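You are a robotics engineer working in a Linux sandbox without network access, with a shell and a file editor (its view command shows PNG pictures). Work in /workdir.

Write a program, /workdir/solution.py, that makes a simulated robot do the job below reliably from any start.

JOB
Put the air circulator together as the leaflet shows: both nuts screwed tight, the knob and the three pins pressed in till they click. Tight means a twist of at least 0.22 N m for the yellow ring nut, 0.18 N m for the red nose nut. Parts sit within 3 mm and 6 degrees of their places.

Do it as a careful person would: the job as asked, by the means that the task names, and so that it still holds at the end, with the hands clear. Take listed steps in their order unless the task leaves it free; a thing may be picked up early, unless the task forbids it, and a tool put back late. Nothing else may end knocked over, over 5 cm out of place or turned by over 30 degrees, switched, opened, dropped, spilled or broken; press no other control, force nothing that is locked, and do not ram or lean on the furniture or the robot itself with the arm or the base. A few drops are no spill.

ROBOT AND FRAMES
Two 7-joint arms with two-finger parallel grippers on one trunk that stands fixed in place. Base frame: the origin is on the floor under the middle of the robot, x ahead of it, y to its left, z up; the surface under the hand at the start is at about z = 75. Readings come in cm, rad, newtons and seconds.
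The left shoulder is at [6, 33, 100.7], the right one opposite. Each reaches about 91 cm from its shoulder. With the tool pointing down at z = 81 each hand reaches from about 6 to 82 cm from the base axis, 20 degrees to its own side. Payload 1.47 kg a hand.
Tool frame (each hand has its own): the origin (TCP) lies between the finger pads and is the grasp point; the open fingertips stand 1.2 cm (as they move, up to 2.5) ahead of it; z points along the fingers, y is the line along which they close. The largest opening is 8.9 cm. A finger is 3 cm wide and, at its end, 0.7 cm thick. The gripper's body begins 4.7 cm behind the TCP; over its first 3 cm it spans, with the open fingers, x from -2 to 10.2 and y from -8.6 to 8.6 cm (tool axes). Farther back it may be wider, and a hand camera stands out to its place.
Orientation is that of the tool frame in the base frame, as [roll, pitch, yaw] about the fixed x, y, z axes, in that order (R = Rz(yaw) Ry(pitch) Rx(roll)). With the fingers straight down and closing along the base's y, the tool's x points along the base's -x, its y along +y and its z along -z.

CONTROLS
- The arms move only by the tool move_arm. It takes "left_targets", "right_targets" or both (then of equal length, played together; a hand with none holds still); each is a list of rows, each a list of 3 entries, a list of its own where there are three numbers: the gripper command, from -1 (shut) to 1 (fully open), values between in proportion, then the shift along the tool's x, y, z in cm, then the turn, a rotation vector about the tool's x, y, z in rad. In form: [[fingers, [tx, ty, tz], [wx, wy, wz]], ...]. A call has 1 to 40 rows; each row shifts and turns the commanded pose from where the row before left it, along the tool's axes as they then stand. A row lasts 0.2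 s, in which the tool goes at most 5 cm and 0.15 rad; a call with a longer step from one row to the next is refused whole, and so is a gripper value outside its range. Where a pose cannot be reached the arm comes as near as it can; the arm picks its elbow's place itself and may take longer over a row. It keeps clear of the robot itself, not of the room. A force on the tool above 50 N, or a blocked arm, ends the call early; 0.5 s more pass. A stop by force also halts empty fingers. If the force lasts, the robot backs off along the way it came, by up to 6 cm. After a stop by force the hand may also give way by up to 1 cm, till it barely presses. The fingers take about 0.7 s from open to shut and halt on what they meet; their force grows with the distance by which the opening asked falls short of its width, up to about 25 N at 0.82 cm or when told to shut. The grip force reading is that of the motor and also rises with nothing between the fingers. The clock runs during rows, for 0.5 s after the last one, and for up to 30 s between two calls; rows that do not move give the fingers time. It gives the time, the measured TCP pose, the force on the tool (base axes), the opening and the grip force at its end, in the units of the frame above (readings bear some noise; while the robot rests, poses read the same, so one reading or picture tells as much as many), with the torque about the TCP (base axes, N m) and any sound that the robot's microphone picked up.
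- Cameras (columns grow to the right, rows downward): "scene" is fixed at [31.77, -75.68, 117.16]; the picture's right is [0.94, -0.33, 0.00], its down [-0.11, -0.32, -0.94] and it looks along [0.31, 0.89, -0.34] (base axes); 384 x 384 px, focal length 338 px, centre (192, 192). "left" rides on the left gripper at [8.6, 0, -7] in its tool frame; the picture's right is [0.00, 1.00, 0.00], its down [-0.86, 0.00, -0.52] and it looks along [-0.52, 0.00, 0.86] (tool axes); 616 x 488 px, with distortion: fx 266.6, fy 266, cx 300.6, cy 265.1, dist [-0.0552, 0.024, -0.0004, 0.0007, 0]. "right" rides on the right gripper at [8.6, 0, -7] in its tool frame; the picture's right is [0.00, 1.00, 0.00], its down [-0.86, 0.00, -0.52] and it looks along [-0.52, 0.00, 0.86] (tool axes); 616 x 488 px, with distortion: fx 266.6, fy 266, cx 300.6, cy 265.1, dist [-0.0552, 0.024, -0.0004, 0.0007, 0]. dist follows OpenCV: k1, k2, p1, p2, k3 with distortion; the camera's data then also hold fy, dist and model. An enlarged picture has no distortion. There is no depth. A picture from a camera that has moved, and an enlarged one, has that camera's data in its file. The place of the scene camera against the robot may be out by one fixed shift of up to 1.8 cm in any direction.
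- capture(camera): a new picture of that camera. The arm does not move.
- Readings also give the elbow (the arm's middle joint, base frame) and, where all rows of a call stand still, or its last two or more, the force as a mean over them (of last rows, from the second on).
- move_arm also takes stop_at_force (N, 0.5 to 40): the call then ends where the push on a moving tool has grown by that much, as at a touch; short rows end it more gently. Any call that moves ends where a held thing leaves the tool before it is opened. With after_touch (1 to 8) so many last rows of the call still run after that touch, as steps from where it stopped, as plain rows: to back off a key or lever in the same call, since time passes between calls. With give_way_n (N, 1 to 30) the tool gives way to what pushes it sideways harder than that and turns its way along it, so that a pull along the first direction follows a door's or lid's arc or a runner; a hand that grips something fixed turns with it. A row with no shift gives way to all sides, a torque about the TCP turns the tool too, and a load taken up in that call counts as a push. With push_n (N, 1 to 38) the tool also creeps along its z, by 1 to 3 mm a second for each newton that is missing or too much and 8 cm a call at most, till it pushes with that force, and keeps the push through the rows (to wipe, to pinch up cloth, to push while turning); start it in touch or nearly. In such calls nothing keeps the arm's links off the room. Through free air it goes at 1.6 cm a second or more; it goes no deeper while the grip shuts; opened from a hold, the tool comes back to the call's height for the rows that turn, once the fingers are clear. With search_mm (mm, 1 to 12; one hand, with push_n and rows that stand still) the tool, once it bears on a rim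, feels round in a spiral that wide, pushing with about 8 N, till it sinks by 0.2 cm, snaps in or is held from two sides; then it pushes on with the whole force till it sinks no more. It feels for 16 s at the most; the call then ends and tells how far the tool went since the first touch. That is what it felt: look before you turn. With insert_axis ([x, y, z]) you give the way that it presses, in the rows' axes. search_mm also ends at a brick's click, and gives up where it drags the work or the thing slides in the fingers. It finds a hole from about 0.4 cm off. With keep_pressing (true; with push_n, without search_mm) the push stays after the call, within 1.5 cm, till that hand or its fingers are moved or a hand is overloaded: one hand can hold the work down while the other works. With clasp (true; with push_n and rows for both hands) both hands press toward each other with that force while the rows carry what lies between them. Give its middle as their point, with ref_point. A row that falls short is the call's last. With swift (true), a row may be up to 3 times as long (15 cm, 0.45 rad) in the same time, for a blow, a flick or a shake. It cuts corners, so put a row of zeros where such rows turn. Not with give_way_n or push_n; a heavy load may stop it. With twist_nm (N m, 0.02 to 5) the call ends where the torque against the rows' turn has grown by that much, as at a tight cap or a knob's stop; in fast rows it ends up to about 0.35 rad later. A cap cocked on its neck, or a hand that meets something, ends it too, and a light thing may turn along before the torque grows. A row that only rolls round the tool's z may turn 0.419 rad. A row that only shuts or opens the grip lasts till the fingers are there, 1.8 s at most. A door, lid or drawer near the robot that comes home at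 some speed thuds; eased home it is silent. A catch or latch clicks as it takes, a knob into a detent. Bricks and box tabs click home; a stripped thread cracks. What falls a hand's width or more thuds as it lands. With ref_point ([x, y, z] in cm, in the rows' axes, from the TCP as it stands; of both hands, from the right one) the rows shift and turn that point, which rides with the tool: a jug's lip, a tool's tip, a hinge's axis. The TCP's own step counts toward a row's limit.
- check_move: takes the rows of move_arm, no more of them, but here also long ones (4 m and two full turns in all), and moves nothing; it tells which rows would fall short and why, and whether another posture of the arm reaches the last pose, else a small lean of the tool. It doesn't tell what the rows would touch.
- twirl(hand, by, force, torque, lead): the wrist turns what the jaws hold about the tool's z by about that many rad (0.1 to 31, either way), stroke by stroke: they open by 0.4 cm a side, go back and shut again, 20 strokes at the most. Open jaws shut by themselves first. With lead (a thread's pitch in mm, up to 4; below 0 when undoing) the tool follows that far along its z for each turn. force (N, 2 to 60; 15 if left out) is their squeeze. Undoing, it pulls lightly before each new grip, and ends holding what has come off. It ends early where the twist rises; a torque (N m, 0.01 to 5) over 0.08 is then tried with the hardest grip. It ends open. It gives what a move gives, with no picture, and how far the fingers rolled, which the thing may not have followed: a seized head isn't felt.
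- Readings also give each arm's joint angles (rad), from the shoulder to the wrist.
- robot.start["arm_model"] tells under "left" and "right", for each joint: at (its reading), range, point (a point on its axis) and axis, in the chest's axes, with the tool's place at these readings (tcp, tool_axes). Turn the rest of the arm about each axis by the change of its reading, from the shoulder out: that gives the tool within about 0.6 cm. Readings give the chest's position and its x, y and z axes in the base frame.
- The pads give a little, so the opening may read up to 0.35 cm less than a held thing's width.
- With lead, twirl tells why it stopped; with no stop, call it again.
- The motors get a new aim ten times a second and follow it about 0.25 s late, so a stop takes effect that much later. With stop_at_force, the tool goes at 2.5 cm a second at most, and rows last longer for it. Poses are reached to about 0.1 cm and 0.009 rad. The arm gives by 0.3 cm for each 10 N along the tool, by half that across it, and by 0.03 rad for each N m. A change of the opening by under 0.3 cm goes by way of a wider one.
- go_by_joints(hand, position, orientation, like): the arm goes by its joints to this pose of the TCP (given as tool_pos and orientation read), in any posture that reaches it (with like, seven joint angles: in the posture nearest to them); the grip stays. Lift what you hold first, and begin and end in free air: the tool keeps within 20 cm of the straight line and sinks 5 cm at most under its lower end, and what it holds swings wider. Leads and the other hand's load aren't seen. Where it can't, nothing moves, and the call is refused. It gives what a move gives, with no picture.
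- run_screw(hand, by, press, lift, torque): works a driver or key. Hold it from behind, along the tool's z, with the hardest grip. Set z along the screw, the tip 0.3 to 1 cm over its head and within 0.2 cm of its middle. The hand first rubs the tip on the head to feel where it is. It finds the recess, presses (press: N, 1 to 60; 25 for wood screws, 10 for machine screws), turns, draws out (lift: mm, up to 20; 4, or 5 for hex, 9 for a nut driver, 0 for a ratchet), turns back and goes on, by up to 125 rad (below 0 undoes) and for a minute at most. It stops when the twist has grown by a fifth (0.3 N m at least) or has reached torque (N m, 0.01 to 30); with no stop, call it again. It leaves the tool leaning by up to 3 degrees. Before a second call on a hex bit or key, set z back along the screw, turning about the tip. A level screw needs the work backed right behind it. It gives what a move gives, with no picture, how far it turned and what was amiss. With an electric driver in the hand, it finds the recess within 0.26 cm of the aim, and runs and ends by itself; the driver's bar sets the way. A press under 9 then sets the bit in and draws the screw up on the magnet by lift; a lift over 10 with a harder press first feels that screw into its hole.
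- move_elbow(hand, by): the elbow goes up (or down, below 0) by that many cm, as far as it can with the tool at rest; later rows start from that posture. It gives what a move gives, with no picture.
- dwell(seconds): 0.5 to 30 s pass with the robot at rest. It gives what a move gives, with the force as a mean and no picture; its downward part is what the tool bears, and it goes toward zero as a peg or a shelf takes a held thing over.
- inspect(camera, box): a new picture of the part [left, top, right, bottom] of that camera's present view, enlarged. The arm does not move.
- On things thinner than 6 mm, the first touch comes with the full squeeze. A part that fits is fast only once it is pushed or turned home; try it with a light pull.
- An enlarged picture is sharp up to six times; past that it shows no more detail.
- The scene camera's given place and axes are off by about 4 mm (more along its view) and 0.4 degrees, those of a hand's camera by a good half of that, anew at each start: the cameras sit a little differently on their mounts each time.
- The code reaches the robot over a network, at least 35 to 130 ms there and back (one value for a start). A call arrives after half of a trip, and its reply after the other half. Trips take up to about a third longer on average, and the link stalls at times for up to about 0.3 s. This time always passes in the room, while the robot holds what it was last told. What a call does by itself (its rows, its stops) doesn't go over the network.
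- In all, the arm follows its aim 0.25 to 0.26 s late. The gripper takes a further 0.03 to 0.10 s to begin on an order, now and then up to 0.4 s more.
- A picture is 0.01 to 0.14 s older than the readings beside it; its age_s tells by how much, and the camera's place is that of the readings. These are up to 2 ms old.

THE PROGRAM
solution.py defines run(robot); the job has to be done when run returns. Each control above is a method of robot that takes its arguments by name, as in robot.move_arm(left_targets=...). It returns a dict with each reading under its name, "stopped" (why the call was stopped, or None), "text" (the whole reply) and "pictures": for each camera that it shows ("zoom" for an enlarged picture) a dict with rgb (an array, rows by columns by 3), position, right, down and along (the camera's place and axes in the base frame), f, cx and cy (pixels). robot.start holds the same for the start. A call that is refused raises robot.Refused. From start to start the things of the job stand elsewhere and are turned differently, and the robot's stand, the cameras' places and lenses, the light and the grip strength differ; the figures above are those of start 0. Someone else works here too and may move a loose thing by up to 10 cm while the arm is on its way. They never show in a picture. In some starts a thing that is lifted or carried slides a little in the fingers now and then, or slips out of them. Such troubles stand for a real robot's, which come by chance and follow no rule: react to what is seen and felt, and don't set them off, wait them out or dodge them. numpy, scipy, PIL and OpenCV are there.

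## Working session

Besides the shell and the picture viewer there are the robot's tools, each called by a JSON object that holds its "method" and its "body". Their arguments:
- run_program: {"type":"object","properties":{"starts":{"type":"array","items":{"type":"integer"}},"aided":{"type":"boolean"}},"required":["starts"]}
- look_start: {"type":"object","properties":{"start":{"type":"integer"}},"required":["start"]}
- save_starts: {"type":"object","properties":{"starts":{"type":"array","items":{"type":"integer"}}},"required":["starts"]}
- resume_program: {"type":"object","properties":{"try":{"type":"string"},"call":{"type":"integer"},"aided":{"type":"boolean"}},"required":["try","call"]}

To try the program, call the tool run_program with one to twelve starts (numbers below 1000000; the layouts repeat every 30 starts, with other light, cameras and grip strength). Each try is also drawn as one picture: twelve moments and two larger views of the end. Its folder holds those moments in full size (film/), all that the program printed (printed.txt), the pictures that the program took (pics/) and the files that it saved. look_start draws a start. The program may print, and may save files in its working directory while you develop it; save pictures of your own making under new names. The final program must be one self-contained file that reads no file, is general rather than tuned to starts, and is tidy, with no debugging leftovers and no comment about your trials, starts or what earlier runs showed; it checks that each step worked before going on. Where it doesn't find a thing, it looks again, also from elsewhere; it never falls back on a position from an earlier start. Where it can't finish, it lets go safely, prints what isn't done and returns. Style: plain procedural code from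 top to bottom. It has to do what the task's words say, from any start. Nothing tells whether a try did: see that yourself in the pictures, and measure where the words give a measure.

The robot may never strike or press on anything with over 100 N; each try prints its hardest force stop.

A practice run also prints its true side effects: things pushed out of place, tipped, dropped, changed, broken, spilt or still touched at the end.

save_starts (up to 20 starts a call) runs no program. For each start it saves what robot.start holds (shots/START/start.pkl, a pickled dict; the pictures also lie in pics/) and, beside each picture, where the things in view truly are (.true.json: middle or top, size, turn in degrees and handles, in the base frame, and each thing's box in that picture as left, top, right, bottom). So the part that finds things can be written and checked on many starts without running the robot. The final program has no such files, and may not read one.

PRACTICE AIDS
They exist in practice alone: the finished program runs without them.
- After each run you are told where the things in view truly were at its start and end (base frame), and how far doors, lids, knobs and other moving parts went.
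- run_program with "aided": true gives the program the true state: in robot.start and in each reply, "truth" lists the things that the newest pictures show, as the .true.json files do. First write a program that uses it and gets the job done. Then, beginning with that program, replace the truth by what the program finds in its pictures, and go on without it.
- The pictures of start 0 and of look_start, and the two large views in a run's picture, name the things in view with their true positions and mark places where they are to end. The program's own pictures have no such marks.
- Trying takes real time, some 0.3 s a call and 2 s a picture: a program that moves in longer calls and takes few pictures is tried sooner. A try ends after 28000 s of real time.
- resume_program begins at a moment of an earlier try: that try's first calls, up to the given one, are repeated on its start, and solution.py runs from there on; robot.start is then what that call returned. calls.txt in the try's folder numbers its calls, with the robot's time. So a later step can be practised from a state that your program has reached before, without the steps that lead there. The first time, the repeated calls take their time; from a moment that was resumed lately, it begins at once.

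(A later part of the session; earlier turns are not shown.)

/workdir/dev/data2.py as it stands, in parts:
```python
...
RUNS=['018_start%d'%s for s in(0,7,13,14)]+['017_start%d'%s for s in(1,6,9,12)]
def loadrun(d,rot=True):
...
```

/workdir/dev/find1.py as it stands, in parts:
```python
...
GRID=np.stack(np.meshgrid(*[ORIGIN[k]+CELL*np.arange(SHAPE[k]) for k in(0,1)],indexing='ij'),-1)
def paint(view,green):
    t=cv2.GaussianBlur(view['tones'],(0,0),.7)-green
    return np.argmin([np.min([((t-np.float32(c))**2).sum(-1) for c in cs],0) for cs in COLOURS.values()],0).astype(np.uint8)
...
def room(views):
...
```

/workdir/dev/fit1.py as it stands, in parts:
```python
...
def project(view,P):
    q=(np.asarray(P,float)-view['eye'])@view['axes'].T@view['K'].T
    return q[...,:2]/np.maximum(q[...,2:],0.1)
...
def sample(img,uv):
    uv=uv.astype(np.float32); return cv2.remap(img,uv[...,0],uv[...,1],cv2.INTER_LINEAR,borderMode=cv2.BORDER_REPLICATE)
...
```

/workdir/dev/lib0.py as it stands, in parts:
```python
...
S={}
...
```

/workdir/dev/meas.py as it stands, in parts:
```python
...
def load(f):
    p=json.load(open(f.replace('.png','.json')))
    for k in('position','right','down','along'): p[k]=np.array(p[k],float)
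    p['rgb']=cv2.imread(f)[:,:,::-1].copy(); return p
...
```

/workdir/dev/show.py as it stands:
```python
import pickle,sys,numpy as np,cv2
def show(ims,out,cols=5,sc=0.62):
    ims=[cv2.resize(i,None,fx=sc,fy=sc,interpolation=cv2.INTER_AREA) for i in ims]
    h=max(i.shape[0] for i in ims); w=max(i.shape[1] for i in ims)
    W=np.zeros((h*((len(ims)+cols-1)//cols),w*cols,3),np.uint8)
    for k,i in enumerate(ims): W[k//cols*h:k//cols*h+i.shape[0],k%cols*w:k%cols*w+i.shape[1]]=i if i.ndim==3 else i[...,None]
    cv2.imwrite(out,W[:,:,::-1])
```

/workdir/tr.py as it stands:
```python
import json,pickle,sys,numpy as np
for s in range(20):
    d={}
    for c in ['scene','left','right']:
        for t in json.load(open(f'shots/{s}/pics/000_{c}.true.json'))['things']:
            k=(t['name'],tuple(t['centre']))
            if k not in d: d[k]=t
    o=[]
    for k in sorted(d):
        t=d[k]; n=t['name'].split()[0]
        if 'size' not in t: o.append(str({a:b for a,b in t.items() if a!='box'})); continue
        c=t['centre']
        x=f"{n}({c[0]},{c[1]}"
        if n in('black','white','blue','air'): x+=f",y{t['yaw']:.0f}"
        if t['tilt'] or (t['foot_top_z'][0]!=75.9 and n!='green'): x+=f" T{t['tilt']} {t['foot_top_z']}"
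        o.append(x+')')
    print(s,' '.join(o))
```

View /workdir/start0/pics/000_scene.png

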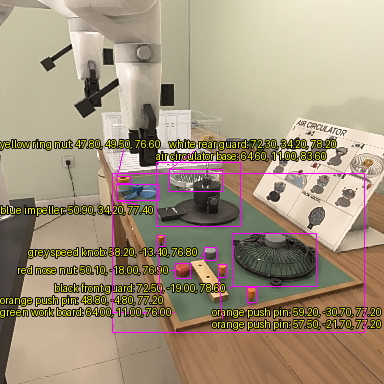

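```bash
cd /workdir; python3 tr.py; python3 - <<'E'
import pickle
s=pickle.load(open('shots/0/start.pkl','rb'))
print(s.keys())
import pprint
pprint.pprint(s['arm_model'],width=200)
print({k:(v if k!='rgb' else v.shape) for k,v in s['pictures']['left'].items()})
E
```

```text
0 air(64.6,11.0,y-90) black(72.5,-19.0,y-90) blue(50.9,34.2,y-71) green(64.0,11.0) grey(58.2,-13.4) orange(48.8,-4.8) orange(57.5,-21.7) orange(59.2,-30.7) red(50.1,-18.0) white(72.3,34.2,y-88) yellow(47.8,49.5)
1 air(64.6,6.0,y-90) black(69.2,-23.2,y-86) blue(55.8,25.0,y-90) green(64.0,6.0) grey(49.6,-35.7) orange(49.0,-9.3) orange(50.0,-5.0) orange(63.0,-7.9) red(61.6,-39.3 T21 [74.9, 78.0]) white(72.5,36.0,y-90) yellow(45.4,39.2)
2 air(69.6,11.0,y-90) black(76.6,-22.3,y85) blue(60.8,30.0,y-90) green(69.0,11.0) grey(52.3,-4.2) orange(51.4,11.1) orange(51.8,1.3) orange(60.1,-30.9) red(62.6,-4.5) white(77.5,41.0,y-90) yellow(59.9,43.2)
3 air(64.6,1.0,y-90) black(78.2,-36.1,y-107) blue(55.8,20.0,y-90) grey(47.4,-1.9) orange(51.3,-34.7) orange(61.2,-15.1) orange(61.6,-41.2) red(50.2,-21.4) white(72.5,31.0,y-90) yellow(50.4,40.2)
4 air(69.6,11.0,y-90) black(80.2,-27.1,y150) blue(60.8,30.0,y-90) grey(54.0,-18.1) orange(51.3,-8.4) orange(62.2,-34.0 T0 [75.0, 77.6]) orange(62.6,-20.8) red(50.8,-2.6) white(77.5,41.0,y-90) yellow(58.1,50.7)
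5 air(69.6,11.0,y-90) black(78.5,-29.0,y-45) blue(56.5,32.8,y68) green(69.0,11.0) grey(51.6,-14.9) orange(49.2,-22.3) orange(51.7,-31.1) orange(57.8,-31.4) red(63.3,-10.1) white(77.5,41.0,y-90) yellow(57.7,47.4)
6 air(64.6,1.0,y-90) {'name': 'base tier door frame', 'centre': [69.5, 48.7, 84.6], 'handles': [[69.5, 48.7, 96.3]], 'moves': 'turns', 'axis': [1.0, 0.0, 0.0], 'pivot': [69.5, 48.7, 76.8], 'now': 90.0, 'shut_open': [0.0, 90.0]} {'name': 'base tier front snap bead', 'centre': [69.5, 48.9, 96.7], 'moves': 'slides', 'axis': [0.0, 0.0, -1.0], 'now': 0.0, 'shut_open': [0.0, 0.4]} {'name': 'base tier left door', 'centre': [58.6, 48.7, 87.1], 'handles': [[67.9, 48.5, 87.1]], 'moves': 'turns', 'axis': [0.0, 0.0, -1.0], 'pivot': [48.2, 48.7, 79.0], 'now': 0.0, 'shut_open': [0.0, 150.0]} black(78.6,-36.9,y-117) blue(52.0,20.1,y89) green(64.0,1.0) grey(48.7,7.0) orange(49.4,-17.7) orange(52.0,-41.7) orange(58.9,-43.5 T23 [74.6, 77.9]) red(47.1,-10.6) white(72.5,31.0,y-90) yellow(54.6,33.4)
7 air(64.1,6.8,y-90) {'name': 'base tier left door', 'centre': [58.6, 53.7, 87.1], 'handles': [[67.9, 53.5, 87.1]], 'moves': 'turns', 'axis': [0.0, 0.0, -1.0], 'pivot': [48.2, 53.7, 79.0], 'now': 0.0, 'shut_open': [0.0, 150.0]} black(71.8,-26.9,y-171) blue(55.4,25.9,y-90) green(63.5,6.8) grey(46.0,-25.5) orange(49.2,0.9) orange(53.3,-11.7) orange(56.9,-18.5) red(63.9,-8.3) white(72.2,36.8,y-90) yellow(55.0,38.0)
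8 air(69.6,11.0,y-90) black(83.5,-23.1,y-81) blue(60.8,30.0,y-90) green(69.0,11.0) grey(64.8,-28.1) orange(54.0,-5.7) orange(54.2,3.2) orange(65.2,-2.4) red(52.6,15.3) white(77.5,41.0,y-90) yellow(57.2,47.9)
9 air(59.3,15.7,y-90) black(63.3,-21.2,y88) blue(50.7,34.8,y-90) green(58.7,15.7) grey(44.3,-5.3) orange(44.0,-25.1) orange(45.5,-18.2) orange(61.9,-4.4) red(48.3,-26.2) white(67.4,45.7,y-90) yellow(52.2,54.1)
10 air(59.2,-0.5,y-90) black(63.5,-38.0,y-164) blue(46.9,19.1,y-171) green(58.6,-0.5) grey(45.2,-37.6) orange(40.3,-12.8) orange(43.6,-16.8) orange(44.8,-28.6) red(40.4,-38.2) white(68.0,32.7,y84) yellow(47.1,38.4)
11 air(69.6,6.0,y-90) black(75.5,-21.8,y-74) blue(57.6,25.9,y-92) grey(54.7,-24.9) orange(50.9,-36.1) orange(54.4,-41.0 T0 [75.0, 77.6]) orange(62.7,-38.9 T0 [75.0, 77.6]) red(50.7,-10.5) white(77.5,36.0,y-90) yellow(58.6,44.6)
12 air(69.6,11.0,y-90) black(77.3,-24.3,y-2) blue(57.5,35.6,y-91) grey(50.1,13.9) orange(50.2,-6.0) orange(59.7,-41.1 T90 [74.7, 76.9]) orange(62.5,-23.4) red(55.0,-14.2) white(77.5,41.0,y-90) yellow(53.6,52.2)
13 air(64.2,4.5,y-90) black(74.6,-33.5,y-32) blue(55.4,23.5,y-90) green(63.6,4.5) grey(49.8,-17.6) orange(46.2,-8.9) orange(49.6,-37.1) orange(50.0,-10.2) red(46.2,-31.0) white(72.2,34.5,y-90) yellow(46.2,42.5)
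14 air(63.6,11.0,y-90) black(71.7,-19.0,y-90) blue(54.8,29.9,y-90) green(63.0,11.0) grey(51.5,-34.8 T0 [75.0, 76.7]) orange(47.6,7.1) orange(54.5,-29.7) orange(62.4,-2.6) red(57.1,-11.7) white(71.4,41.0,y-90) yellow(50.6,41.9)
15 air(64.6,6.0,y-90) {'name': 'base tier left door', 'centre': [63.3, 52.8, 87.1], 'handles': [[72.7, 52.7, 87.1]], 'moves': 'turns', 'axis': [0.0, 0.0, -1.0], 'pivot': [53.0, 52.8, 79.0], 'now': 0.0, 'shut_open': [0.0, 150.0]} black(75.3,-31.3,y-102) blue(52.2,29.9,y-98) green(64.0,6.0) grey(47.4,-2.6) orange(46.3,-25.3) orange(49.4,4.0) orange(50.3,-28.3) red(47.7,-13.9) white(72.5,36.0,y-90) yellow(46.1,43.9)
16 air(64.0,-8.2,y-90) black(69.7,-47.1,y180) blue(55.1,10.7,y-90) green(63.4,-8.2) grey(44.4,-48.1) orange(45.4,-37.5) orange(46.9,-25.2) orange(61.6,-23.6) red(50.1,-47.6) white(71.7,21.8,y-90) yellow(56.8,24.3)
17 air(64.6,11.0,y-90) black(72.7,-14.7,y175) blue(55.8,30.0,y-90) grey(51.0,-4.0) orange(46.0,-4.7) orange(46.5,11.6) orange(52.9,-32.8) red(50.0,-17.9) white(72.5,41.0,y-90) yellow(46.8,48.6)
18 air(64.6,1.0,y-90) {'name': 'base tier left door', 'centre': [58.6, 48.7, 87.1], 'handles': [[67.9, 48.5, 87.1]], 'moves': 'turns', 'axis': [0.0, 0.0, -1.0], 'pivot': [48.2, 48.7, 79.0], 'now': 0.0, 'shut_open': [0.0, 150.0]} black(72.5,-29.0,y-90) blue(53.4,37.8,y-94) green(64.0,1.0) grey(48.5,-18.2) orange(46.4,-39.7) orange(51.0,-23.6) orange(59.4,-25.7) red(48.7,8.8) white(72.5,31.0,y-90) yellow(68.3,15.5)
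19 air(59.6,1.0,y-90) {'name': 'base tier front snap bead', 'centre': [64.8, 48.7, 96.7], 'moves': 'slides', 'axis': [0.0, 0.0, -1.0], 'now': 0.0, 'shut_open': [0.0, 0.4]} {'name': 'base tier left door', 'centre': [53.9, 48.8, 87.1], 'handles': [[63.2, 48.4, 87.1]], 'moves': 'turns', 'axis': [0.0, 0.0, -1.0], 'pivot': [43.5, 49.1, 79.0], 'now': 0.0, 'shut_open': [0.0, 150.0]} black(74.7,-31.7,y179) blue(50.8,20.0,y-90) green(59.0,1.0) grey(43.8,-36.5) orange(44.9,-25.2) orange(48.4,-21.7) orange(53.9,-26.1) red(41.5,-8.8) white(67.5,31.0,y-90) yellow(41.0,41.4)
dict_keys(['stopped', 'text', 't', 'left_tool_pos', 'left_orientation', 'left_ft_force', 'left_ft_torque', 'left_grip_width', 'left_grasp_force', 'left_joint angles', 'left_elbow', 'right_tool_pos', 'right_orientation', 'right_ft_force', 'right_ft_torque', 'right_grip_width', 'right_grasp_force', 'right_joint angles', 'right_elbow', 'chest position', 'chest axes', 'pictures', 'arm_model'])
{'left': {'at': [1.06552, -0.40474, -0.38729, 2.045, -0.14992, 1.47515, -2.4206],
          'axis': [[0.0, 0.0, -1.0], [0.8751, 0.484, 0.0], [0.1906, -0.3445, -0.9192], [0.6422, 0.752, -0.1487], [-0.7476, 0.6573, 0.0954], [0.6603, 0.751, 0.0], [-0.0001, 0.0, 1.0]],
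          'point': [[6.0, 33.0, 0.0], [6.0, 33.0, 0.0], [0.42, 43.09, 26.93], [4.31, 40.14, 28.85], [31.23, 18.02, 33.21], [31.23, 18.02, 33.21], [36.94, 13.0, 23.51]],
          'range': [[-3.05433, 3.05433], [-2.02458, 2.05949], [-3.05433, 3.05433], [-0.05236, 3.15905], [-3.05433, 3.05433], [-1.65806, 3.10669], [-3.05433, 3.05433]],
          'slides': [False, False, False, False, False, False, False],
          'tcp': [36.94, 13.0, 8.53],
          'tool_axes': [[-1.0, 0.0002, -0.0001], [0.0002, 1.0, 0.0], [0.0001, 0.0, -1.0]]},
 'right': {'at': [1.43484, -0.44262, -0.87354, 2.13977, -0.34662, 1.31266, -2.43788],
           'axis': [[0.0, 0.0, 1.0], [-0.9908, 0.1355, 0.0], [-0.058, -0.4244, 0.9036], [-0.5424, 0.7733, 0.3283], [0.7374, 0.6254, -0.2551], [-0.6469, 0.7626, -0.0002], [0.0002, -0.0001, -1.0]],
           'point': [[6.0, -33.0, 0.0], [6.0, -33.0, 0.0], [4.3, -45.43, 26.48], [8.7, -42.96, 27.92], [37.08, -22.34, 26.23], [37.08, -22.34, 26.23], [42.87, -17.43, 16.53]],
           'range': [[-3.05433, 3.05433], [-2.02458, 2.05949], [-3.05433, 3.05433], [-0.05236, 3.15905], [-3.05433, 3.05433], [-1.65806, 3.10669], [-3.05433, 3.05433]],
           'slides': [False, False, False, False, False, False, False],
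           'tcp': [42.88, -17.43, 1.55],
           'tool_axes': [[-1.0, 0.0002, -0.0002], [0.0002, 1.0, -0.0001], [0.0002, -0.0001, -1.0]]}}
{'position': array([ 28.34,  12.98, 116.24]), 'right': array([-0.   ,  1.   ,  0.001]), 'down': array([ 8.570e-01, -5.000e-04,  5.153e-01]), 'along': array([ 0.5153,  0.0009, -0.857 ]), 'f': 266.6, 'cx': 300.6, 'cy': 265.1, 'fy': 266.0, 'dist': array([-0.0552,  0.024 , -0.0004,  0.0007,  0.    ]), 'model': 'radial', 'age_s': 0.031, 'rgb': (488, 616, 3)}
```

```bash
cd /workdir; ls runs/015_start0 runs/015_start0/film runs/016_start16; cat runs/015_start0/printed.txt | cut -c1-260 | tail -50; cat dev/t1.py | head -110
```

```text
runs/015_start0:
calls.txt
film
film.png
pics
printed.txt
solution.py

runs/015_start0/film:
00_333s.png
01_333s.png
02_333s.png
03_333s.png
04_333s.png
05_333s.png
06_334s.png
07_334s.png
08_334s.png
09_334s.png
10_334s.png
11_334s.png

runs/016_start16:
calls.txt
film
film.png
pics
printed.txt
solution.py
s left t 333.9 p [65.95, 10.99, 93.9] o [3.123, -0.037, 0.146] F [-1.2, 0.5, 6.0] T [0.0, -0.03, 0.01] w 2.84 gf 25.3  ['stops so far: 1, the hardest at 50 N']
   TRUE red nose nut [66.0, 11.0, 92.4] -59.0 2 [91.3, 93.4]

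left_grip_width: 2.84
left_grasp_force: 25.3
left_joint angles: [0.22, 0.583, 0.187, 1.335, -0.112, 1.19, 0.56]
left_elbow: [25.47, 27.64, 122.47]
right_tool_pos: [41.66, -25.14, 99.79]
right_orientation: [-3.136, -0.004, -0.002]
right_ft_force: [-0.4, -0.1, 0.2]
right_mean force: [0.0, -0.32, 0.05]
right_ft_torque: [-0.01, 0.0, 0.0]
right_grip_width: 4.49
right_grasp_force: 0.1
right_joint angles: [1.969, -1.428, -0.949, 2.204, -1.058, 1.957, 1.182]
right_elbow: [20.95, -57.85, 107.94]
left joints allow a turn about the tool's z of: [3.84, -2.618]
chest position: [-0.01, 0.01, 100.7]
chest axes: [[1.0, 0.0, 0.0002], [0.0, 1.0, 0.0], [-0.0002, 0.0, 1.0]]
stops so far: 1, the hardest at 50 N
def rear(h,B):
    c,a=axis_of(truth('rear')[0],1.15)
    g=c-8.6*np.array([np.cos(a),np.sin(a)])
    R=TR(-np.pi/2+a)
    pick(h,[*g,81.7],R,2.5)
    move(h,[*g,99],R)
    R=TR(-np.pi/2)
    fine(h,[B[0]-8.6,B[1],99],R)
    fine(h,[B[0]-8.6,B[1],93.5],R)
    move(h,[B[0]-8.6,B[1],89],R,step=0.4,stop_at_force=4,tag='touch')
    grip(h,W(2.5)); move(h,[B[0]-8.6,B[1],98],R)
    tell('rear')
def ring(h,B):
    c=truth('ring')[0]['centre'][:2]
    R=TR(azim(h,B))
    move(h,[*c,97],R)
    pick(h,[*c,78.45],R,6.2,17)
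    fine(h,[*B,95],R); fine(h,[*B,90],R)
    move(h,[*B,86],R,step=0.3,stop_at_force=4,tag='touch')
    press(h,5); tell('ring')
def strokes(h,name,w,n,st=0.418):
    gs,go=W(w-0.4),W(w+1.0)
    sg=1
    call('move_arm',**{h+'_targets':rollrows(gs,2.2,0.04,st)+still(gs,1)},twist_nm=0.15); brief(h,'s0'); print(S['dt'],S['r'][h+'_joint angles'])
    tell(name)
    for i in range(n):
        if 'stops so far' in S['r']['text']: return
        call('move_arm',**{h+'_targets':still(go)+rollrows(go,-4.4)+still(go,1)+still(gs)}); brief(h,'back'); print(S['dt'],S['r'][h+'_joint angles'])
        r=call('move_arm',**{h+'_targets':rollrows(gs,4.4,0.0875,st)},twist_nm=0.15); brief(h,'fwd'); print(S['dt'],S['r'][h+'_joint angles'])
        tell(name)
        if r['stopped']: break
    S['cmd'][h]=None
def run(robot):
    init(robot)
    b=truth('circulator base')[0]; B,_=axis_of(b,-2.35); print(B)
    for h,y in(('left',28),('right',-28)): joints(h,[48,y,104],TR(azim(h,[48,y])))
    key=tuple(b['centre'][:2])
    if key==(64.0,-8.2):
        h='right'; R=TR(azim(h,B))
        c,_=axis_of(truth('impeller')[0],0.45)
        move(h,[*c,95],R); pick(h,[*c,80.1],R,5.2,16.5)
        fine(h,[*B,96.5],R); move(h,[*B,90],R,step=0.3,stop_at_force=4,tag='touch'); press(h,8,search_mm=4); grip(h,W(5.2)); move(h,[*B,98],R)
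        c=truth('nose')[0]['centre'][:2]
        move(h,[*c,95],R); pick(h,[*c,78.75],R,4.5,16.5)
        fine(h,[*B,95],R); move(h,[*B,92],R,step=0.3,stop_at_force=4,tag='touch'); press(h,5); tell('nose')
        twirl(h,by=6.28,force=15,lead=1.25); tell('nose')
        for i in range(4):
            r=twirl(h,by=31,force=15,lead=1.25); tell('nose')
            if r['stopped']: break
        for t in (0.25,0.35,0.45,0.6,0.9):
            r=twirl(h,by=3,force=15,lead=1.25,torque=t,tag=str(t)); tell('nose','circulator base')
    elif key==(69.6,11.0):
        h='left'; R=DOWN
        move(h,[50,11,95],Rz(np.pi/2)@DOWN); move(h,[B[0]-12,11,88],R,g=1)
        fine(h,[B[0]-12,11,78.4],R); print(S['r'][h+'_joint angles'])
        grip(h,-1); tell('circulator base')
        for i in range(2):
            move(h,[B[0]-13.5-1.5*i,11,78.4],R,step=0.4,tag='pull'); tell('circulator base')
        for i in range(3):
            move(h,[B[0]-15,13+2*i,78.4],R,step=0.4,tag='pull'); tell('circulator base')
        grip(h,1); move(h,[B[0]-15,17,95],R)
        move(h,[50,20,100],TR(-np.pi/2))
        move(h,[48,22,100],TR(0),g=W(1.6))
        move('right',[48,-8,100],TR(np.pi/2,2.0),tag='look')
        call('capture',camera='right')
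        move(h,[48,22,100],TR(-np.pi/2))
        call('capture',camera='right')
        grip(h,1)
        call('capture',camera='right')
    elif key==(64.6,6.0):
        h='left'; rear(h,B); ring(h,B)
        strokes(h,'ring',4.3,10)
        for t in (0.3,0.4,0.5,0.7,1.0):
            r=twirl(h,by=6,force=15,lead=1.25,torque=t,tag=str(t)); tell('ring','circulator base')
    else:
        h='left'; rear(h,B); ring(h,B)
        for i in range(5):
            r=twirl(h,by=31,force=15,lead=1.25); tell('ring')
            if r['stopped']: break
        twirl(h,by=3,force=15,lead=1.25,torque=0.3)
        p,R=pose(h); move(h,[*B,98],R); joints(h,[48,28,104],TR(0))
        r=tell('rear','circulator base'); B2,a2=axis_of(truth('rear',r)[0],1.15); print(B2,a2)
        h='right'; c,a=axis_of(truth('front')[0],1.15); L=np.radians(25); az=0.5
        R=TR(az,L); off=-R[:,2]*2.38+[0,0,-1.0]
        pick(h,np.array([*c,81.4])+off,R,5.8); tell('front')
        move(h,np.array([*c,98])+off,R); R=TR(az+a2-a,L); off=-R[:,2]*2.38+[0,0,-1.0]
        fine(h,np.array([*B2,98])+off,R); tell('front'); call('capture',camera=h)
        move(h,np.array([*B2,94])+off,R,step=0.3,stop_at_force=4,tag='touch'); tell('front','rear')
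        grip(h,W(5.8)); move(h,np.array([*B2,99])+off,R); tell('front'); call('capture',camera=h)
        c=sorted(truth('pin'),key=lambda t:t['centre'][0])[0]['centre'][:2]
        R=TR(az,L); off=-R[:,2]*2.5+R[:,0]*0.6+[0,0,-0.9]
        move(h,np.array([*c,97])+off,R,g=W(3.2))
        pick(h,np.array([*c,78.55])+off,R,3.2,17); tell('pin')
        E=B2+10.15*np.array([np.cos(a2-2.094),np.sin(a2-2.094)])
        fine(h,np.array([*E,94.5])+off,R); zoom(h,[*E,91],3); tell('pin')
        move(h,np.array([*E,91])+off,R,step=0.2,stop_at_force=2,tag='touch'); tell('pin')
        grip(h,W(3.2)); tell('pin'); zoom(h,[*E,91],3)
        grip(h,-1)
        ax=(R.T@[0,0,-1]).tolist()
        for f in (4,8,14,22,30):
            try: press(h,f,insert_axis=ax)
            except robot.Refused as e: print(e); press(h,f,insert_axis=ax,search_mm=1)
            tell('pin')
        grip(h,W(3.2)); tell('pin','front','rear','circulator base'); zoom(h,[*E,91],3)
```

```bash
cd /workdir; for d in runs/016_start2 runs/016_start0 runs/016_start16; do echo == $d; cut -c1-330 $d/printed.txt | grep -v '^\[' | grep -v dt | tail -42; done
```

```text
== runs/016_start2
joints left t 3.5 p [48.02, 27.98, 103.98] o [-3.14, -0.002, -0.119] F [0.3, 0.0, -0.1] T [0.0, 0.0, 0.0] w 8.88 gf 0.0  
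joints right t 7.2 p [48.01, -28.02, 104.01] o [3.142, 0.0, 0.119] F [0.7, -0.2, 0.3] T [0.03, 0.02, 0.02] w 8.86 gf 0.0  
fine left t 16.9 p [59.87, 11.03, 78.36] o [3.14, 0.0, -3.14] F [-0.5, -0.3, -0.1] T [-0.02, 0.01, -0.05] w 8.88 gf 0.1  
grip left t 18.2 p [59.88, 11.01, 78.37] o [-3.138, 0.002, -3.142] F [-0.4, -1.0, -0.2] T [-0.95, -0.03, -0.61] w 6.41 gf 28.0  
   TRUE air circulator base [69.6, 11.0, 83.6] -90.0 0 [75.9, 91.4]
pull left t 19.8 p [58.99, 11.22, 78.36] o [-3.137, 0.021, 3.138] F [8.2, -0.6, 0.1] T [-0.28, -0.89, -0.24] w 6.41 gf 28.0  
   TRUE air circulator base [68.8, 11.2, 83.7] -90.0 0 [75.9, 91.4]
pull left t 21.4 p [57.4, 11.28, 78.39] o [-3.138, 0.015, -3.14] F [7.1, -0.8, -0.4] T [-0.01, -0.36, -0.27] w 6.41 gf 27.8  
   TRUE air circulator base [67.2, 11.3, 83.7] -90.0 0 [75.9, 91.4]
pull left t 23.1 p [56.85, 12.55, 78.39] o [-3.133, 0.007, 3.1] F [3.8, -9.2, -0.1] T [0.65, 0.01, -1.53] w 6.41 gf 27.9  
   TRUE air circulator base [66.6, 12.1, 83.7] -93.0 0 [75.9, 91.4]
pull left t 24.9 p [56.68, 14.42, 78.37] o [-3.133, -0.002, 3.091] F [-3.0, -6.7, -0.3] T [-0.1, -0.12, -1.22] w 6.55 gf 27.9  
   TRUE air circulator base [66.6, 13.5, 83.7] -95.0 0 [75.9, 91.4]
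pull left t 26.7 p [56.71, 16.41, 78.36] o [-3.136, 0.0, 3.088] F [-0.2, -5.2, -2.7] T [0.33, 0.06, -0.44] w 6.61 gf 25.6  
   TRUE air circulator base [66.6, 15.3, 83.7] -97.0 0 [75.9, 91.4]
grip left t 28.7 p [56.71, 16.55, 78.36] o [-3.133, 0.002, 3.087] F [-0.1, 0.5, -0.1] T [-0.01, -0.02, -0.01] w 8.85 gf 0.3  ["left hand out of reach, approached as far as the arm can: row 1 (row 1: the arm can't take that pose from this posture; short by 0.0 cm and 0.052 rad)"]
look right t 40.6 p [48.15, -8.05, 99.95] o [0.003, -1.14, -1.578] F [0.5, 0.0, 0.0] T [-0.01, 0.01, 0.0] w 8.86 gf 0.1  
grip left t 45.3 p [48.24, 22.73, 100.01] o [-3.14, -0.012, -1.627] F [-0.7, 0.0, -0.4] T [-0.04, -0.02, -0.04] w 8.84 gf 0.2  
== runs/016_start0
   TRUE orange push pin [59.2, -30.7, 77.2] -127.0 0 [75.9, 78.5]
   TRUE orange push pin [57.5, -21.7, 77.2] -142.0 0 [75.9, 78.5]
fine right t 148.6 p [59.62, 3.32, 96.13] o [3.138, -0.438, 0.501] F [-0.4, -0.5, -0.3] T [-0.01, 0.02, -0.03] w 1.53 gf 25.0  
   TRUE orange push pin [60.1, 3.6, 93.2] 164.0 0 [91.8, 94.5]
   TRUE orange push pin [59.2, -30.7, 77.2] -127.0 0 [75.9, 78.5]
   TRUE orange push pin [57.5, -21.7, 77.2] -142.0 0 [75.9, 78.5]
touch right t 152.1 p [59.53, 3.28, 94.33] o [3.136, -0.438, 0.501] F [0.2, -0.4, 0.1] T [0.01, -0.04, 0.0] w 1.53 gf 24.8 stopped in row 12 (right hand): the force on the tool changed by as much as 
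   TRUE orange push pin [60.0, 3.5, 91.4] 164.0 0 [90.0, 92.7]
   TRUE orange push pin [59.2, -30.7, 77.2] -127.0 0 [75.9, 78.5]
   TRUE orange push pin [57.5, -21.7, 77.2] -142.0 0 [75.9, 78.5]
grip right t 153.2 p [59.52, 3.3, 94.34] o [3.136, -0.438, 0.51] F [-0.8, -0.1, 0.6] T [-0.01, 0.02, -0.02] w 3.18 gf 0.0  
   TRUE orange push pin [60.0, 3.5, 91.3] 154.0 14 [89.8, 92.8]
   TRUE orange push pin [59.2, -30.7, 77.2] -127.0 0 [75.9, 78.5]
   TRUE orange push pin [57.5, -21.7, 77.2] -142.0 0 [75.9, 78.5]
grip right t 154.6 p [59.55, 3.28, 94.37] o [-3.14, -0.433, 0.506] F [-0.4, 0.2, 1.1] T [-0.05, 0.02, -0.04] w 1.62 gf 24.8  
press right t 156.2 p [59.53, 3.28, 94.29] o [3.14, -0.44, 0.506] F [0.2, -0.7, 3.8] T [-0.05, -0.01, 0.0] w 1.62 gf 24.6  
   TRUE orange push pin [60.0, 3.4, 91.2] 154.0 12 [89.7, 92.7]
   TRUE orange push pin [59.2, -30.7, 77.2] -127.0 0 [75.9, 78.5]
   TRUE orange push pin [57.5, -21.7, 77.2] -142.0 0 [75.9, 78.5]
press right t 158.0 p [59.58, 3.28, 94.24] o [3.14, -0.443, 0.506] F [-1.2, -2.0, 7.8] T [-0.09, 0.02, -0.01] w 1.62 gf 24.6  
   TRUE orange push pin [60.1, 3.5, 91.2] 155.0 10 [89.7, 92.7]
   TRUE orange push pin [59.2, -30.7, 77.2] -127.0 0 [75.9, 78.5]
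   TRUE orange push pin [57.5, -21.7, 77.2] -142.0 0 [75.9, 78.5]
press right t 159.7 p [59.75, 3.26, 93.67] o [3.14, -0.452, 0.503] F [2.1, -1.7, 9.3] T [-0.03, -0.08, 0.0] w 1.63 gf 25.2  ['heard: snap']
   TRUE orange push pin [60.2, 3.5, 90.6] 156.0 6 [89.2, 92.1]
   TRUE orange push pin [59.2, -30.7, 77.2] -127.0 0 [75.9, 78.5]
   TRUE orange push pin [57.5, -21.7, 77.2] -142.0 0 [75.9, 78.5]
press right t 161.5 p [59.9, 3.29, 93.49] o [3.141, -0.464, 0.501] F [-2.5, -5.4, 20.2] T [-0.01, -0.04, -0.01] w 1.63 gf 25.4  
   TRUE orange push pin [60.3, 3.5, 90.5] 157.0 0 [89.2, 91.9]
   TRUE orange push pin [59.2, -30.7, 77.2] -127.0 0 [75.9, 78.5]
   TRUE orange push pin [57.5, -21.7, 77.2] -142.0 0 [75.9, 78.5]
press right t 163.3 p [59.89, 3.3, 93.39] o [-3.138, -0.478, 0.501] F [-6.1, -7.2, 30.4] T [0.11, -0.05, 0.02] w 1.63 gf 25.4  
   TRUE orange push pin [60.3, 3.5, 90.5] 158.0 0 [89.2, 91.8]
   TRUE orange push pin [59.2, -30.7, 77.2] -127.0 0 [75.9, 78.5]
   TRUE orange push pin [57.5, -21.7, 77.2] -142.0 0 [75.9, 78.5]
grip right t 165.3 p [59.88, 3.3, 93.43] o [-3.137, -0.48, 0.501] F [0.2, -0.6, -0.2] T [0.0, 0.0, 0.0] w 3.16 gf 0.1  
   TRUE orange push pin [60.3, 3.5, 90.6] 158.0 0 [89.2, 91.9]
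   TRUE orange push pin [59.2, -30.7, 77.2] -127.0 0 [75.9, 78.5]
   TRUE orange push pin [57.5, -21.7, 77.2] -142.0 0 [75.9, 78.5]
   TRUE black front guard [68.0, 11.0, 92.4] -102.0 0 [89.7, 95.2]
   TRUE white rear guard [68.0, 10.8, 87.8] -102.0 0 [85.5, 90.1]
   TRUE air circulator base [64.6, 11.0, 83.6] -90.0 0 [75.9, 91.4]
== runs/016_start16
joints left t 3.6 p [48.04, 28.04, 103.96] o [3.137, -0.002, -0.117] F [0.8, 0.7, 0.3] T [-0.02, -0.02, 0.02] w 8.87 gf 0.2  
joints right t 7.2 p [47.97, -28.03, 103.95] o [3.14, 0.005, 0.118] F [0.3, 1.2, -0.8] T [-0.01, 0.0, 0.04] w 8.87 gf 0.0  
fine right t 13.1 p [54.65, 10.67, 80.06] o [3.14, 0.0, 0.387] F [-0.1, -0.6, 0.3] T [-0.01, 0.03, 0.01] w 5.21 gf 0.1  
grip right t 14.1 p [54.65, 10.68, 80.07] o [3.14, 0.0, 0.387] F [-0.8, 0.0, -0.7] T [-0.01, -0.01, -0.01] w 3.53 gf 27.9  
fine right t 19.8 p [66.29, -8.16, 96.56] o [3.14, 0.0, 0.388] F [0.0, -0.1, -1.8] T [0.0, 0.01, 0.01] w 3.53 gf 28.0  
touch right t 21.7 p [66.34, -8.21, 95.31] o [3.14, 0.004, 0.386] F [-0.3, -0.4, -1.0] T [-0.04, 0.01, 0.0] w 3.53 gf 27.6 stopped in row 7 (right hand): the force on the tool changed by as much as  
press right t 26.6 p [66.26, -8.22, 91.27] o [3.138, -0.003, 0.387] F [0.1, -1.2, 1.3] T [0.0, 0.04, 0.01] w 3.53 gf 28.5 stopped in row 5 (right hand): it sank and bears again, or is held from two ['the right tool went since the first touch: [-0.07, 0.01, -2.86]']
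grip right t 27.6 p [66.26, -8.21, 91.26] o [3.138, -0.003, 0.387] F [-0.1, -0.5, 0.5] T [0.0, 0.03, 0.01] w 5.24 gf 0.0  
fine right t 36.4 p [50.04, -47.64, 78.68] o [-3.138, 0.0, 0.398] F [0.7, 0.1, 1.2] T [0.0, -0.01, -0.01] w 4.52 gf 0.0  
grip right t 37.8 p [50.04, -47.64, 78.68] o [-3.138, 0.0, 0.398] F [0.0, -0.3, 0.2] T [0.0, 0.01, 0.01] w 2.88 gf 28.1  
fine right t 43.5 p [66.39, -8.2, 94.99] o [-3.138, 0.002, 0.392] F [-0.3, 0.7, -0.6] T [0.04, 0.0, 0.04] w 2.88 gf 27.8  
touch right t 45.2 p [66.38, -8.21, 94.0] o [-3.138, 0.004, 0.392] F [-0.9, 0.3, 1.0] T [-0.03, -0.01, -0.01] w 2.88 gf 28.2 stopped in row 6 (right hand): the force on the tool changed by as much as  
press right t 46.7 p [66.37, -8.21, 93.98] o [-3.138, 0.0, 0.392] F [-2.1, -2.0, 5.6] T [-0.03, 0.07, -0.03] w 2.88 gf 27.3  
   TRUE red nose nut [66.4, -8.2, 92.2] 69.0 0 [91.2, 93.1]
twirl right t 74.1 p [66.34, -8.28, 93.48] o [3.138, 0.003, 0.4] F [-0.3, 0.1, 0.3] T [-0.03, 0.0, -0.02] w 4.41 gf 0.1  ['fingers rolled: 6.283', 'strokes: 4']
   TRUE red nose nut [66.4, -8.2, 91.7] 71.0 0 [90.7, 92.7]
twirl right t 136.3 p [66.45, -8.21, 93.11] o [3.133, 0.004, -2.581] F [0.3, -1.3, -0.4] T [0.02, -0.03, 0.0] w 4.41 gf 0.0  ['fingers rolled: 18.675', 'strokes: 7']
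   TRUE red nose nut [66.4, -8.2, 91.3] 84.0 0 [90.3, 92.3]
twirl right t 209.7 p [66.38, -8.27, 92.87] o [-3.14, 0.002, 1.892] F [0.1, -0.4, 0.5] T [-0.01, 0.01, 0.0] w 4.29 gf 0.1 it turns too hard, or the strokes slip, at about 0.34 N m ['fingers rolled: 13.299', 'strokes: 8', 'stopped: it turns too hard, or the strokes slip, at about 0.34 N m']
   TRUE red nose nut [66.4, -8.2, 91.1] 59.0 0 [90.1, 92.0]
0.25 right t 222.5 p [66.37, -8.25, 92.88] o [-3.14, 0.0, 1.417] F [-0.2, 0.4, -0.3] T [0.0, 0.01, 0.04] w 4.37 gf 0.0 the twist at the wrist rose to the torque asked for ['fingers rolled: 0.367', 'strokes: 2', 'stopped: the twist at the wrist rose to the torque asked for']
   TRUE red nose nut [66.4, -8.2, 91.1] 58.0 0 [90.1, 92.0]
   TRUE air circulator base [64.0, -8.2, 83.6] -90.0 0 [75.9, 91.4]
0.35 right t 234.1 p [66.39, -8.2, 92.91] o [3.142, 0.0, 1.3] F [0.9, 0.3, -0.1] T [0.0, 0.01, 0.01] w 4.17 gf 0.1 the twist at the wrist rose to the torque asked for ['fingers rolled: 0.035', 'strokes: 2', 'stopped: the twist at the wrist rose to the torque asked for']
   TRUE red nose nut [66.4, -8.2, 91.1] 53.0 0 [90.1, 92.0]
   TRUE air circulator base [64.0, -8.2, 83.6] -90.0 0 [75.9, 91.4]
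0.45 right t 243.2 p [66.38, -8.23, 92.88] o [-3.141, 0.0, -1.693] F [0.0, 0.0, 0.1] T [-0.05, 0.0, 0.01] w 4.14 gf 0.1  ['fingers rolled: 3.002', 'strokes: 2']
   TRUE red nose nut [66.4, -8.2, 91.1] 52.0 0 [90.1, 92.0]
   TRUE air circulator base [64.0, -8.2, 83.6] -90.0 0 [75.9, 91.4]
0.6 right t 266.8 p [66.38, -8.21, 92.91] o [-3.14, 0.002, -1.553] F [0.7, -0.2, 0.1] T [-0.01, 0.02, 0.02] w 4.24 gf 0.1  ['fingers rolled: 3.002', 'strokes: 3']
   TRUE red nose nut [66.4, -8.2, 91.1] 51.0 0 [90.1, 92.0]
   TRUE air circulator base [64.0, -8.2, 83.6] -90.0 0 [75.9, 91.4]
0.9 right t 288.3 p [66.38, -8.29, 92.93] o [-3.14, 0.01, -1.412] F [0.0, 0.5, 0.5] T [0.0, 0.0, 0.02] w 4.24 gf 0.0  ['fingers rolled: 3.002', 'strokes: 3']
   TRUE red nose nut [66.4, -8.2, 91.1] 51.0 0 [90.1, 92.0]
   TRUE air circulator base [64.0, -8.2, 83.6] -90.0 0 [75.9, 91.4]
```

```bash
cd /workdir; ls start0/pics pics; ls runs/017_start1 runs/018_start13; ls runs/010_start0/pics runs/009_start0/pics runs/008_start0/pics | head -40
```

```text
pics:
m.png
m2.png
m_left.png
m_scene.png

start0/pics:
000_left.json
000_left.png
000_right.json
000_right.png
000_scene.json
000_scene.png
runs/017_start1:
calls.txt
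film
film.png
log.pkl
pics
printed.txt
solution.py
views.pkl
views0.pkl
views1.pkl

runs/018_start13:
calls.txt
film
film.png
log.pkl
pics
printed.txt
solution.py
views.pkl
views0.pkl
views1.pkl
runs/008_start0/pics:
096_scene.json
096_scene.png
098_scene.json
098_scene.png
101_scene.json
101_scene.png
104_scene.json
104_scene.png
105_left.json
105_left.png

runs/009_start0/pics:
107_left.json
107_left.png
110_scene.json
110_scene.png
112_scene.json
112_scene.png
113_left.json
113_left.png

runs/010_start0/pics:
000_left.json
000_left.png
000_right.json
000_right.png
000_scene.json
000_scene.png
007_left.json
007_left.png
008_scene.json
008_scene.png
009_zoom.json
009_zoom.png
```

```bash
cd /workdir; cat > /tmp/v.py <<'E'
import sys; sys.path.insert(0,'/workdir/dev')
from data2 import *
ims=[]
for d in ('018_start13','018_start0'):
    V,T=loadrun(d,False)
    print([v['tag'] for v in V])
    for v in V:
        if v['tag'] in('shaft','stem') and v['hand']=='left' or v['tag'] in('side tongue','side motor','side front','side rear','side imp'): ims.append((255*(v['rgb']/255)**.7).astype(np.uint8))
V,T=loadrun('018_start14',False)
for v in V:
    if v['tag'] in('side tongue','side motor','side front','side rear','side imp'): ims.append((255*(v['rgb']/255)**.7).astype(np.uint8))
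V,T=loadrun('018_start7',False)
for v in V:
    if v['tag'] in('side tongue','side motor','side front','side rear','side imp'): ims.append((255*(v['rgb']/255)**.7).astype(np.uint8))
V,T=loadrun('017_start9',False); print([v['tag'] for v in V])
for v in V:
    if ('front' in v['tag'] or 'knob' in v['tag']) and not v['full']: ims.append((255*(v['rgb']/255)**.7).astype(np.uint8))
show(ims,'/tmp/a.png',4,.62)
import pickle
for s in range(20):
    st=pickle.load(open(f'/workdir/shots/{s}/start.pkl','rb')); print(s,st['left_tool_pos'],st['right_tool_pos'],st['left_grip_width'],st['chest position'])
E
python3 /tmp/v.py
```

```text
['park', 'park', 'survey', 'survey', 'survey', 'survey', 'text', 'text', 'text', 'text', 'fingers', 'survey', 'survey', 'survey', 'survey', 'text', 'text', 'text', 'text', 'fingers', 'side front', 'side front', 'side rack', 'side rear', 'side imp', 'side motor', 'side tongue']
['park', 'park', 'survey', 'survey', 'survey', 'survey', 'text', 'text', 'text', 'text', 'fingers', 'survey', 'survey', 'survey', 'survey', 'text', 'text', 'text', 'text', 'fingers']
['survey', 'survey', 'survey', 'survey', 'survey', 'fingers', 'white rear guard', 'white rear guard', 'white rear guard', 'blue impeller', 'blue impeller', 'blue impeller', 'yellow ring nut', 'yellow ring nut', 'tongue', 'tongue', 'motor', 'motor', 'motor', 'survey', 'survey', 'survey', 'survey', 'survey', 'fingers', 'black front guard', 'black front guard', 'black front guard', 'grey speed knob', 'grey speed knob', 'red nose nut', 'red nose nut', 'orange push pin', 'orange push pin', 'orange push pin', 'orange push pin', 'orange push pin', 'orange push pin', 'tongue', 'tongue', 'motor', 'motor', 'motor']
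0 [36.91, 12.99, 109.22] [42.87, -17.44, 102.26] 8.88 [-0.0, 0.01, 100.7]
1 [43.9, 14.68, 105.93] [40.97, -26.81, 110.82] 8.9 [0.0, 0.01, 100.69]
2 [41.5, 20.48, 102.92] [44.5, -12.71, 104.87] 8.88 [-0.0, -0.01, 100.7]
3 [38.01, 9.37, 111.53] [39.38, -24.31, 109.17] 8.89 [0.01, -0.0, 100.71]
4 [40.41, 22.52, 109.68] [41.56, -20.39, 102.21] 8.88 [0.02, -0.0, 100.69]
5 [41.85, 19.76, 106.04] [36.59, -13.92, 110.01] 8.86 [-0.0, -0.01, 100.72]
6 [42.02, 19.28, 102.97] [37.28, -11.99, 109.36] 8.88 [0.0, -0.0, 100.69]
7 [43.78, 15.02, 103.16] [35.18, -17.17, 109.93] 8.89 [-0.01, -0.0, 100.71]
8 [40.27, 22.79, 106.38] [37.37, -11.75, 108.55] 8.89 [-0.01, -0.02, 100.7]
9 [43.42, 16.02, 104.08] [36.3, -14.67, 108.94] 8.87 [-0.0, -0.0, 100.71]
10 [46.26, 1.48, 110.79] [43.16, -34.6, 105.75] 8.88 [0.0, 0.01, 100.69]
11 [36.27, 14.78, 111.99] [41.06, -21.37, 104.25] 8.86 [-0.0, 0.0, 100.69]
12 [38.85, 25.14, 112.01] [42.53, -18.24, 104.83] 8.9 [-0.01, -0.0, 100.69]
13 [44.18, 13.75, 102.54] [39.66, -23.81, 104.54] 8.88 [0.0, -0.0, 100.69]
14 [43.42, 16.01, 104.41] [36.55, -14.04, 111.01] 8.88 [-0.0, -0.0, 100.71]
15 [40.72, 22.0, 106.06] [42.07, -19.32, 107.83] 8.88 [0.02, 0.02, 100.7]
16 [46.2, 2.12, 108.94] [43.19, -43.56, 109.14] 8.87 [0.0, -0.0, 100.73]
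17 [33.6, 20.12, 111.88] [43.69, -15.27, 106.69] 8.88 [-0.0, 0.01, 100.71]
18 [43.87, 14.74, 102.61] [35.21, -17.14, 112.23] 8.88 [-0.01, -0.0, 100.69]
19 [44.56, 12.46, 105.45] [37.49, -27.13, 110.45] 8.88 [0.01, 0.0, 100.7]
```

View /tmp/a.png

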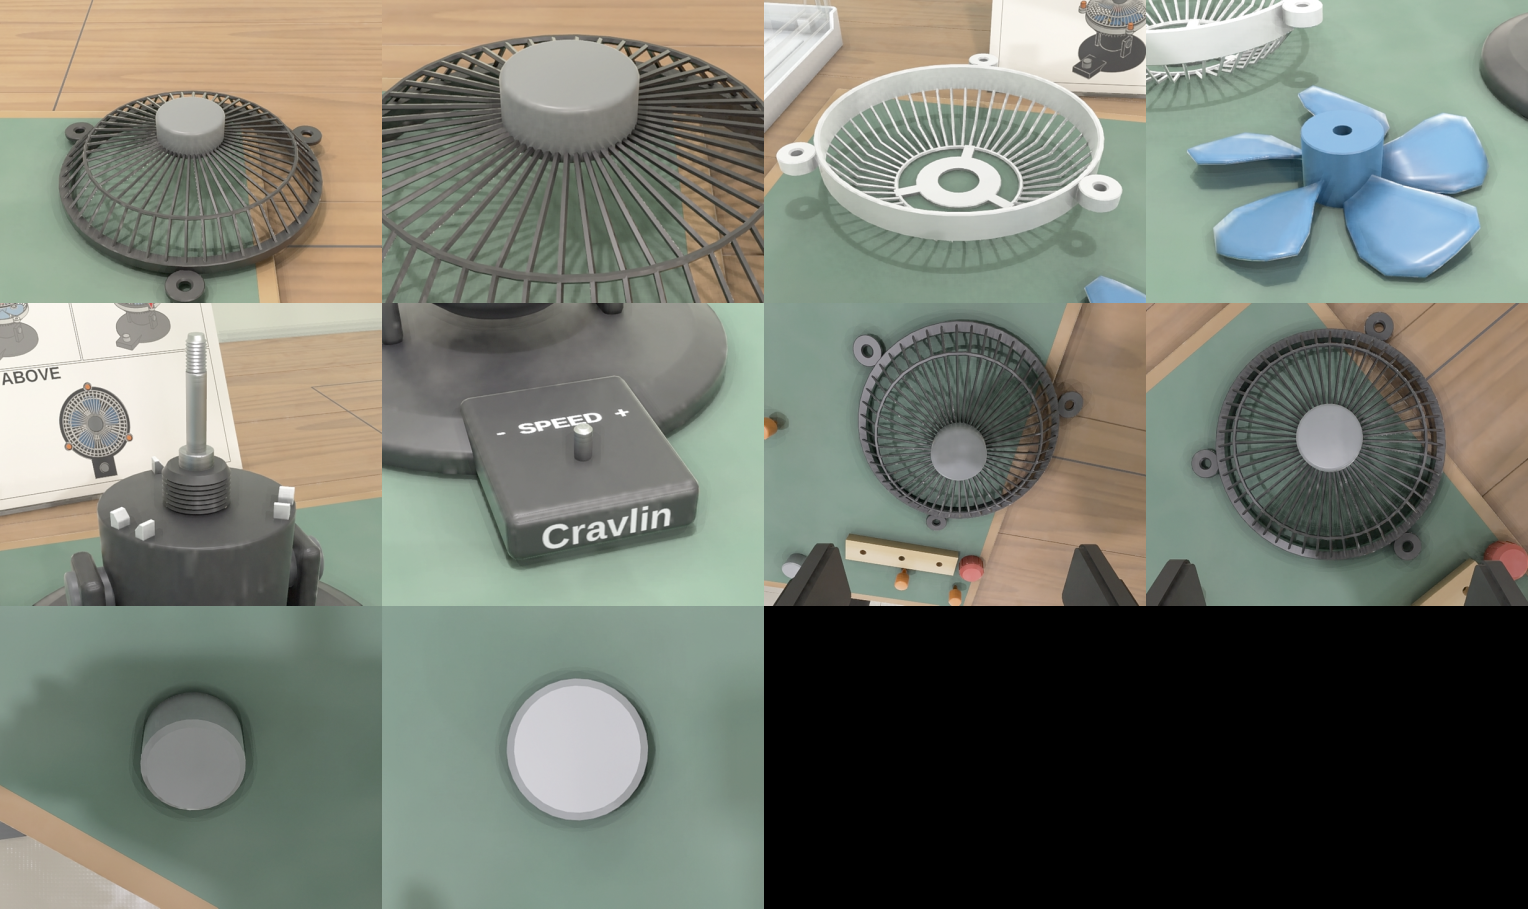

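```bash
cd /workdir; ls runs/016_start2/pics; cat > /tmp/d.py <<'E'
import sys; sys.path.insert(0,'/workdir/dev')
from data2 import *
from models import *
from find1 import *
hid=np.zeros((488,616),np.uint8)
for s in(-1,1): cv2.fillConvexPoly(hid,np.array([[300+s*a,b] for a,b in((85,300),(140,300),(330,488),(40,488))]),1)
hid[440:]=1
for d in RUNS:
    V,T=loadrun(d,False); S=[]
    B=[np.array([t['centre'][0]+2.4,t['centre'][1]]) for t in T if 'circulator base' in t['name']][0]
    for h in('left','right'):
        W=[v for v in V if v['hand']==h and v['tag'] in('survey','park')]
        W=[W[i] for i in (0,1,3)]
        f=np.vstack([v['tones'][:290:4,::4].reshape(-1,3) for v in W]); g=np.median(f[(f[:,0]<-.14)&(f[:,1]<.05)&(f[:,2]>1.55)],0)
        for v in W: v['hidden']=hid; v['paint']=paint(v,g); v['g']=g
        S+=W
    r=room(S); m=GRID[r['mat']>0]; k=GRID[r['rack']>0]; t=GRID[r['tall']>0]
    tl=t[t[:,1]>B[1]+43]; tb=t[(abs(t[:,1]-B[1])<30)]
    print(d,'mat',m.min(0)-B,m.max(0)-B,'rack',k.min(0)-B,k.max(0)-B,'box',tl.min(0)-[0,B[1]],'leaf',tb.min(0)-B)
    for v in S[3:]:
        uv=project(v,[[B[0]-13+a,B[1]-33+.9,77.1] for a in(-4,-2,2,4)])
        if (uv>0).all() and (uv<[616,440]).all(): print('    ',np.round(np.median(sample(v['tones'],uv[None])[0]-v['g'],0),2),end='')
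    print()
E
python3 /tmp/d.py; python3 -c "
import cv2,numpy as np,glob
f=sorted(glob.glob('/workdir/runs/016_start2/pics/*right.png'))[1:]
print(f); cv2.imwrite('/tmp/a.png',np.hstack([cv2.imread(x) for x in f]))"
```

```text
000_left.json
000_left.png
000_right.json
000_right.png
000_scene.json
000_scene.png
012_scene.json
012_scene.png
014_scene.json
014_scene.png
016_scene.json
016_scene.png
018_scene.json
018_scene.png
020_scene.json
020_scene.png
022_scene.json
022_scene.png
030_right.json
030_right.png
032_right.json
032_right.png
034_right.json
034_right.png
018_start0 mat [-21.75 -42.75] [15.75 43.  ] rack [-14.5  -39.75] [-11.75 -27.75] box [44.   46.75] leaf [ 20.5  -29.75]
     [ 0.12 -0.03 -0.06]     [ 0.07  0.   -0.04]     [ 0.06  0.   -0.11]
018_start7 mat [-22.  -42.8] [15.75 42.95] rack [-14.75 -39.55] [-11.75 -26.8 ] box [44.  45.7] leaf [ 21.75 -16.3 ]
     [ 0.   -0.01 -0.03]     [-0.   -0.01 -0.03]     [ 0.09  0.03 -0.14]
018_start13 mat [-21.85 -42.5 ] [15.65 42.75] rack [-14.6  -39.75] [-11.85 -27.  ] box [46.75 45.25] leaf [ 22.4 -11. ]
     [ 0.01 -0.01  0.01]     [ 0.01  0.   -0.07]     [ 0.05 -0.01 -0.11]
018_start14 mat [-22.25 -42.5 ] [15.75 43.  ] rack [-14.5  -39.75] [-11.5 -27. ] box [45.5  46.75] leaf [ 20.5 -26. ]
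     [ 0.02 -0.02 -0.01]     [ 0.01 -0.01 -0.03]     [ 0.01 -0.    0.  ]
017_start1 mat [-21.75 -42.75] [15.75 42.5 ] rack [-14.5 -40. ] [-11.75 -27.25] box [46.25 45.5 ] leaf [ 20.  -21.5]
     [ 0.01  0.   -0.11]     [ 0.    0.01 -0.01]     [ 0.   -0.   -0.04]
017_start6 mat [-21.75 -43.  ] [15.75 42.5 ] rack [-14.5  -39.75] [-11.5  -27.25] box [45.25 46.  ] leaf [ 22.75 -17.75]
     [ 0.   -0.   -0.05]     [ 0.   -0.   -0.01]     [ 0.   -0.   -0.06]
017_start9 mat [-22.2 -42.7] [15.8  42.55] rack [-14.7  -35.95] [-11.95 -27.2 ] box [40.  45.8] leaf [ 21.3  -17.45]
     [ 0.01 -0.01 -0.05]     [ 0.02 -0.01 -0.04]     [ 0.01 -0.02 -0.11]
017_start12 mat [-21.75 -42.75] [15.5 42.5] rack [-14.5 -40. ] [-11.75 -27.25] box [50.   46.25] leaf [ 21.25 -11.  ]
     [ 0.01 -0.   -0.03]     [ 0.    0.   -0.08]     [ 0.02 -0.01 -0.03]
['/workdir/runs/016_start2/pics/030_right.png', '/workdir/runs/016_start2/pics/032_right.png', '/workdir/runs/016_start2/pics/034_right.png']
```

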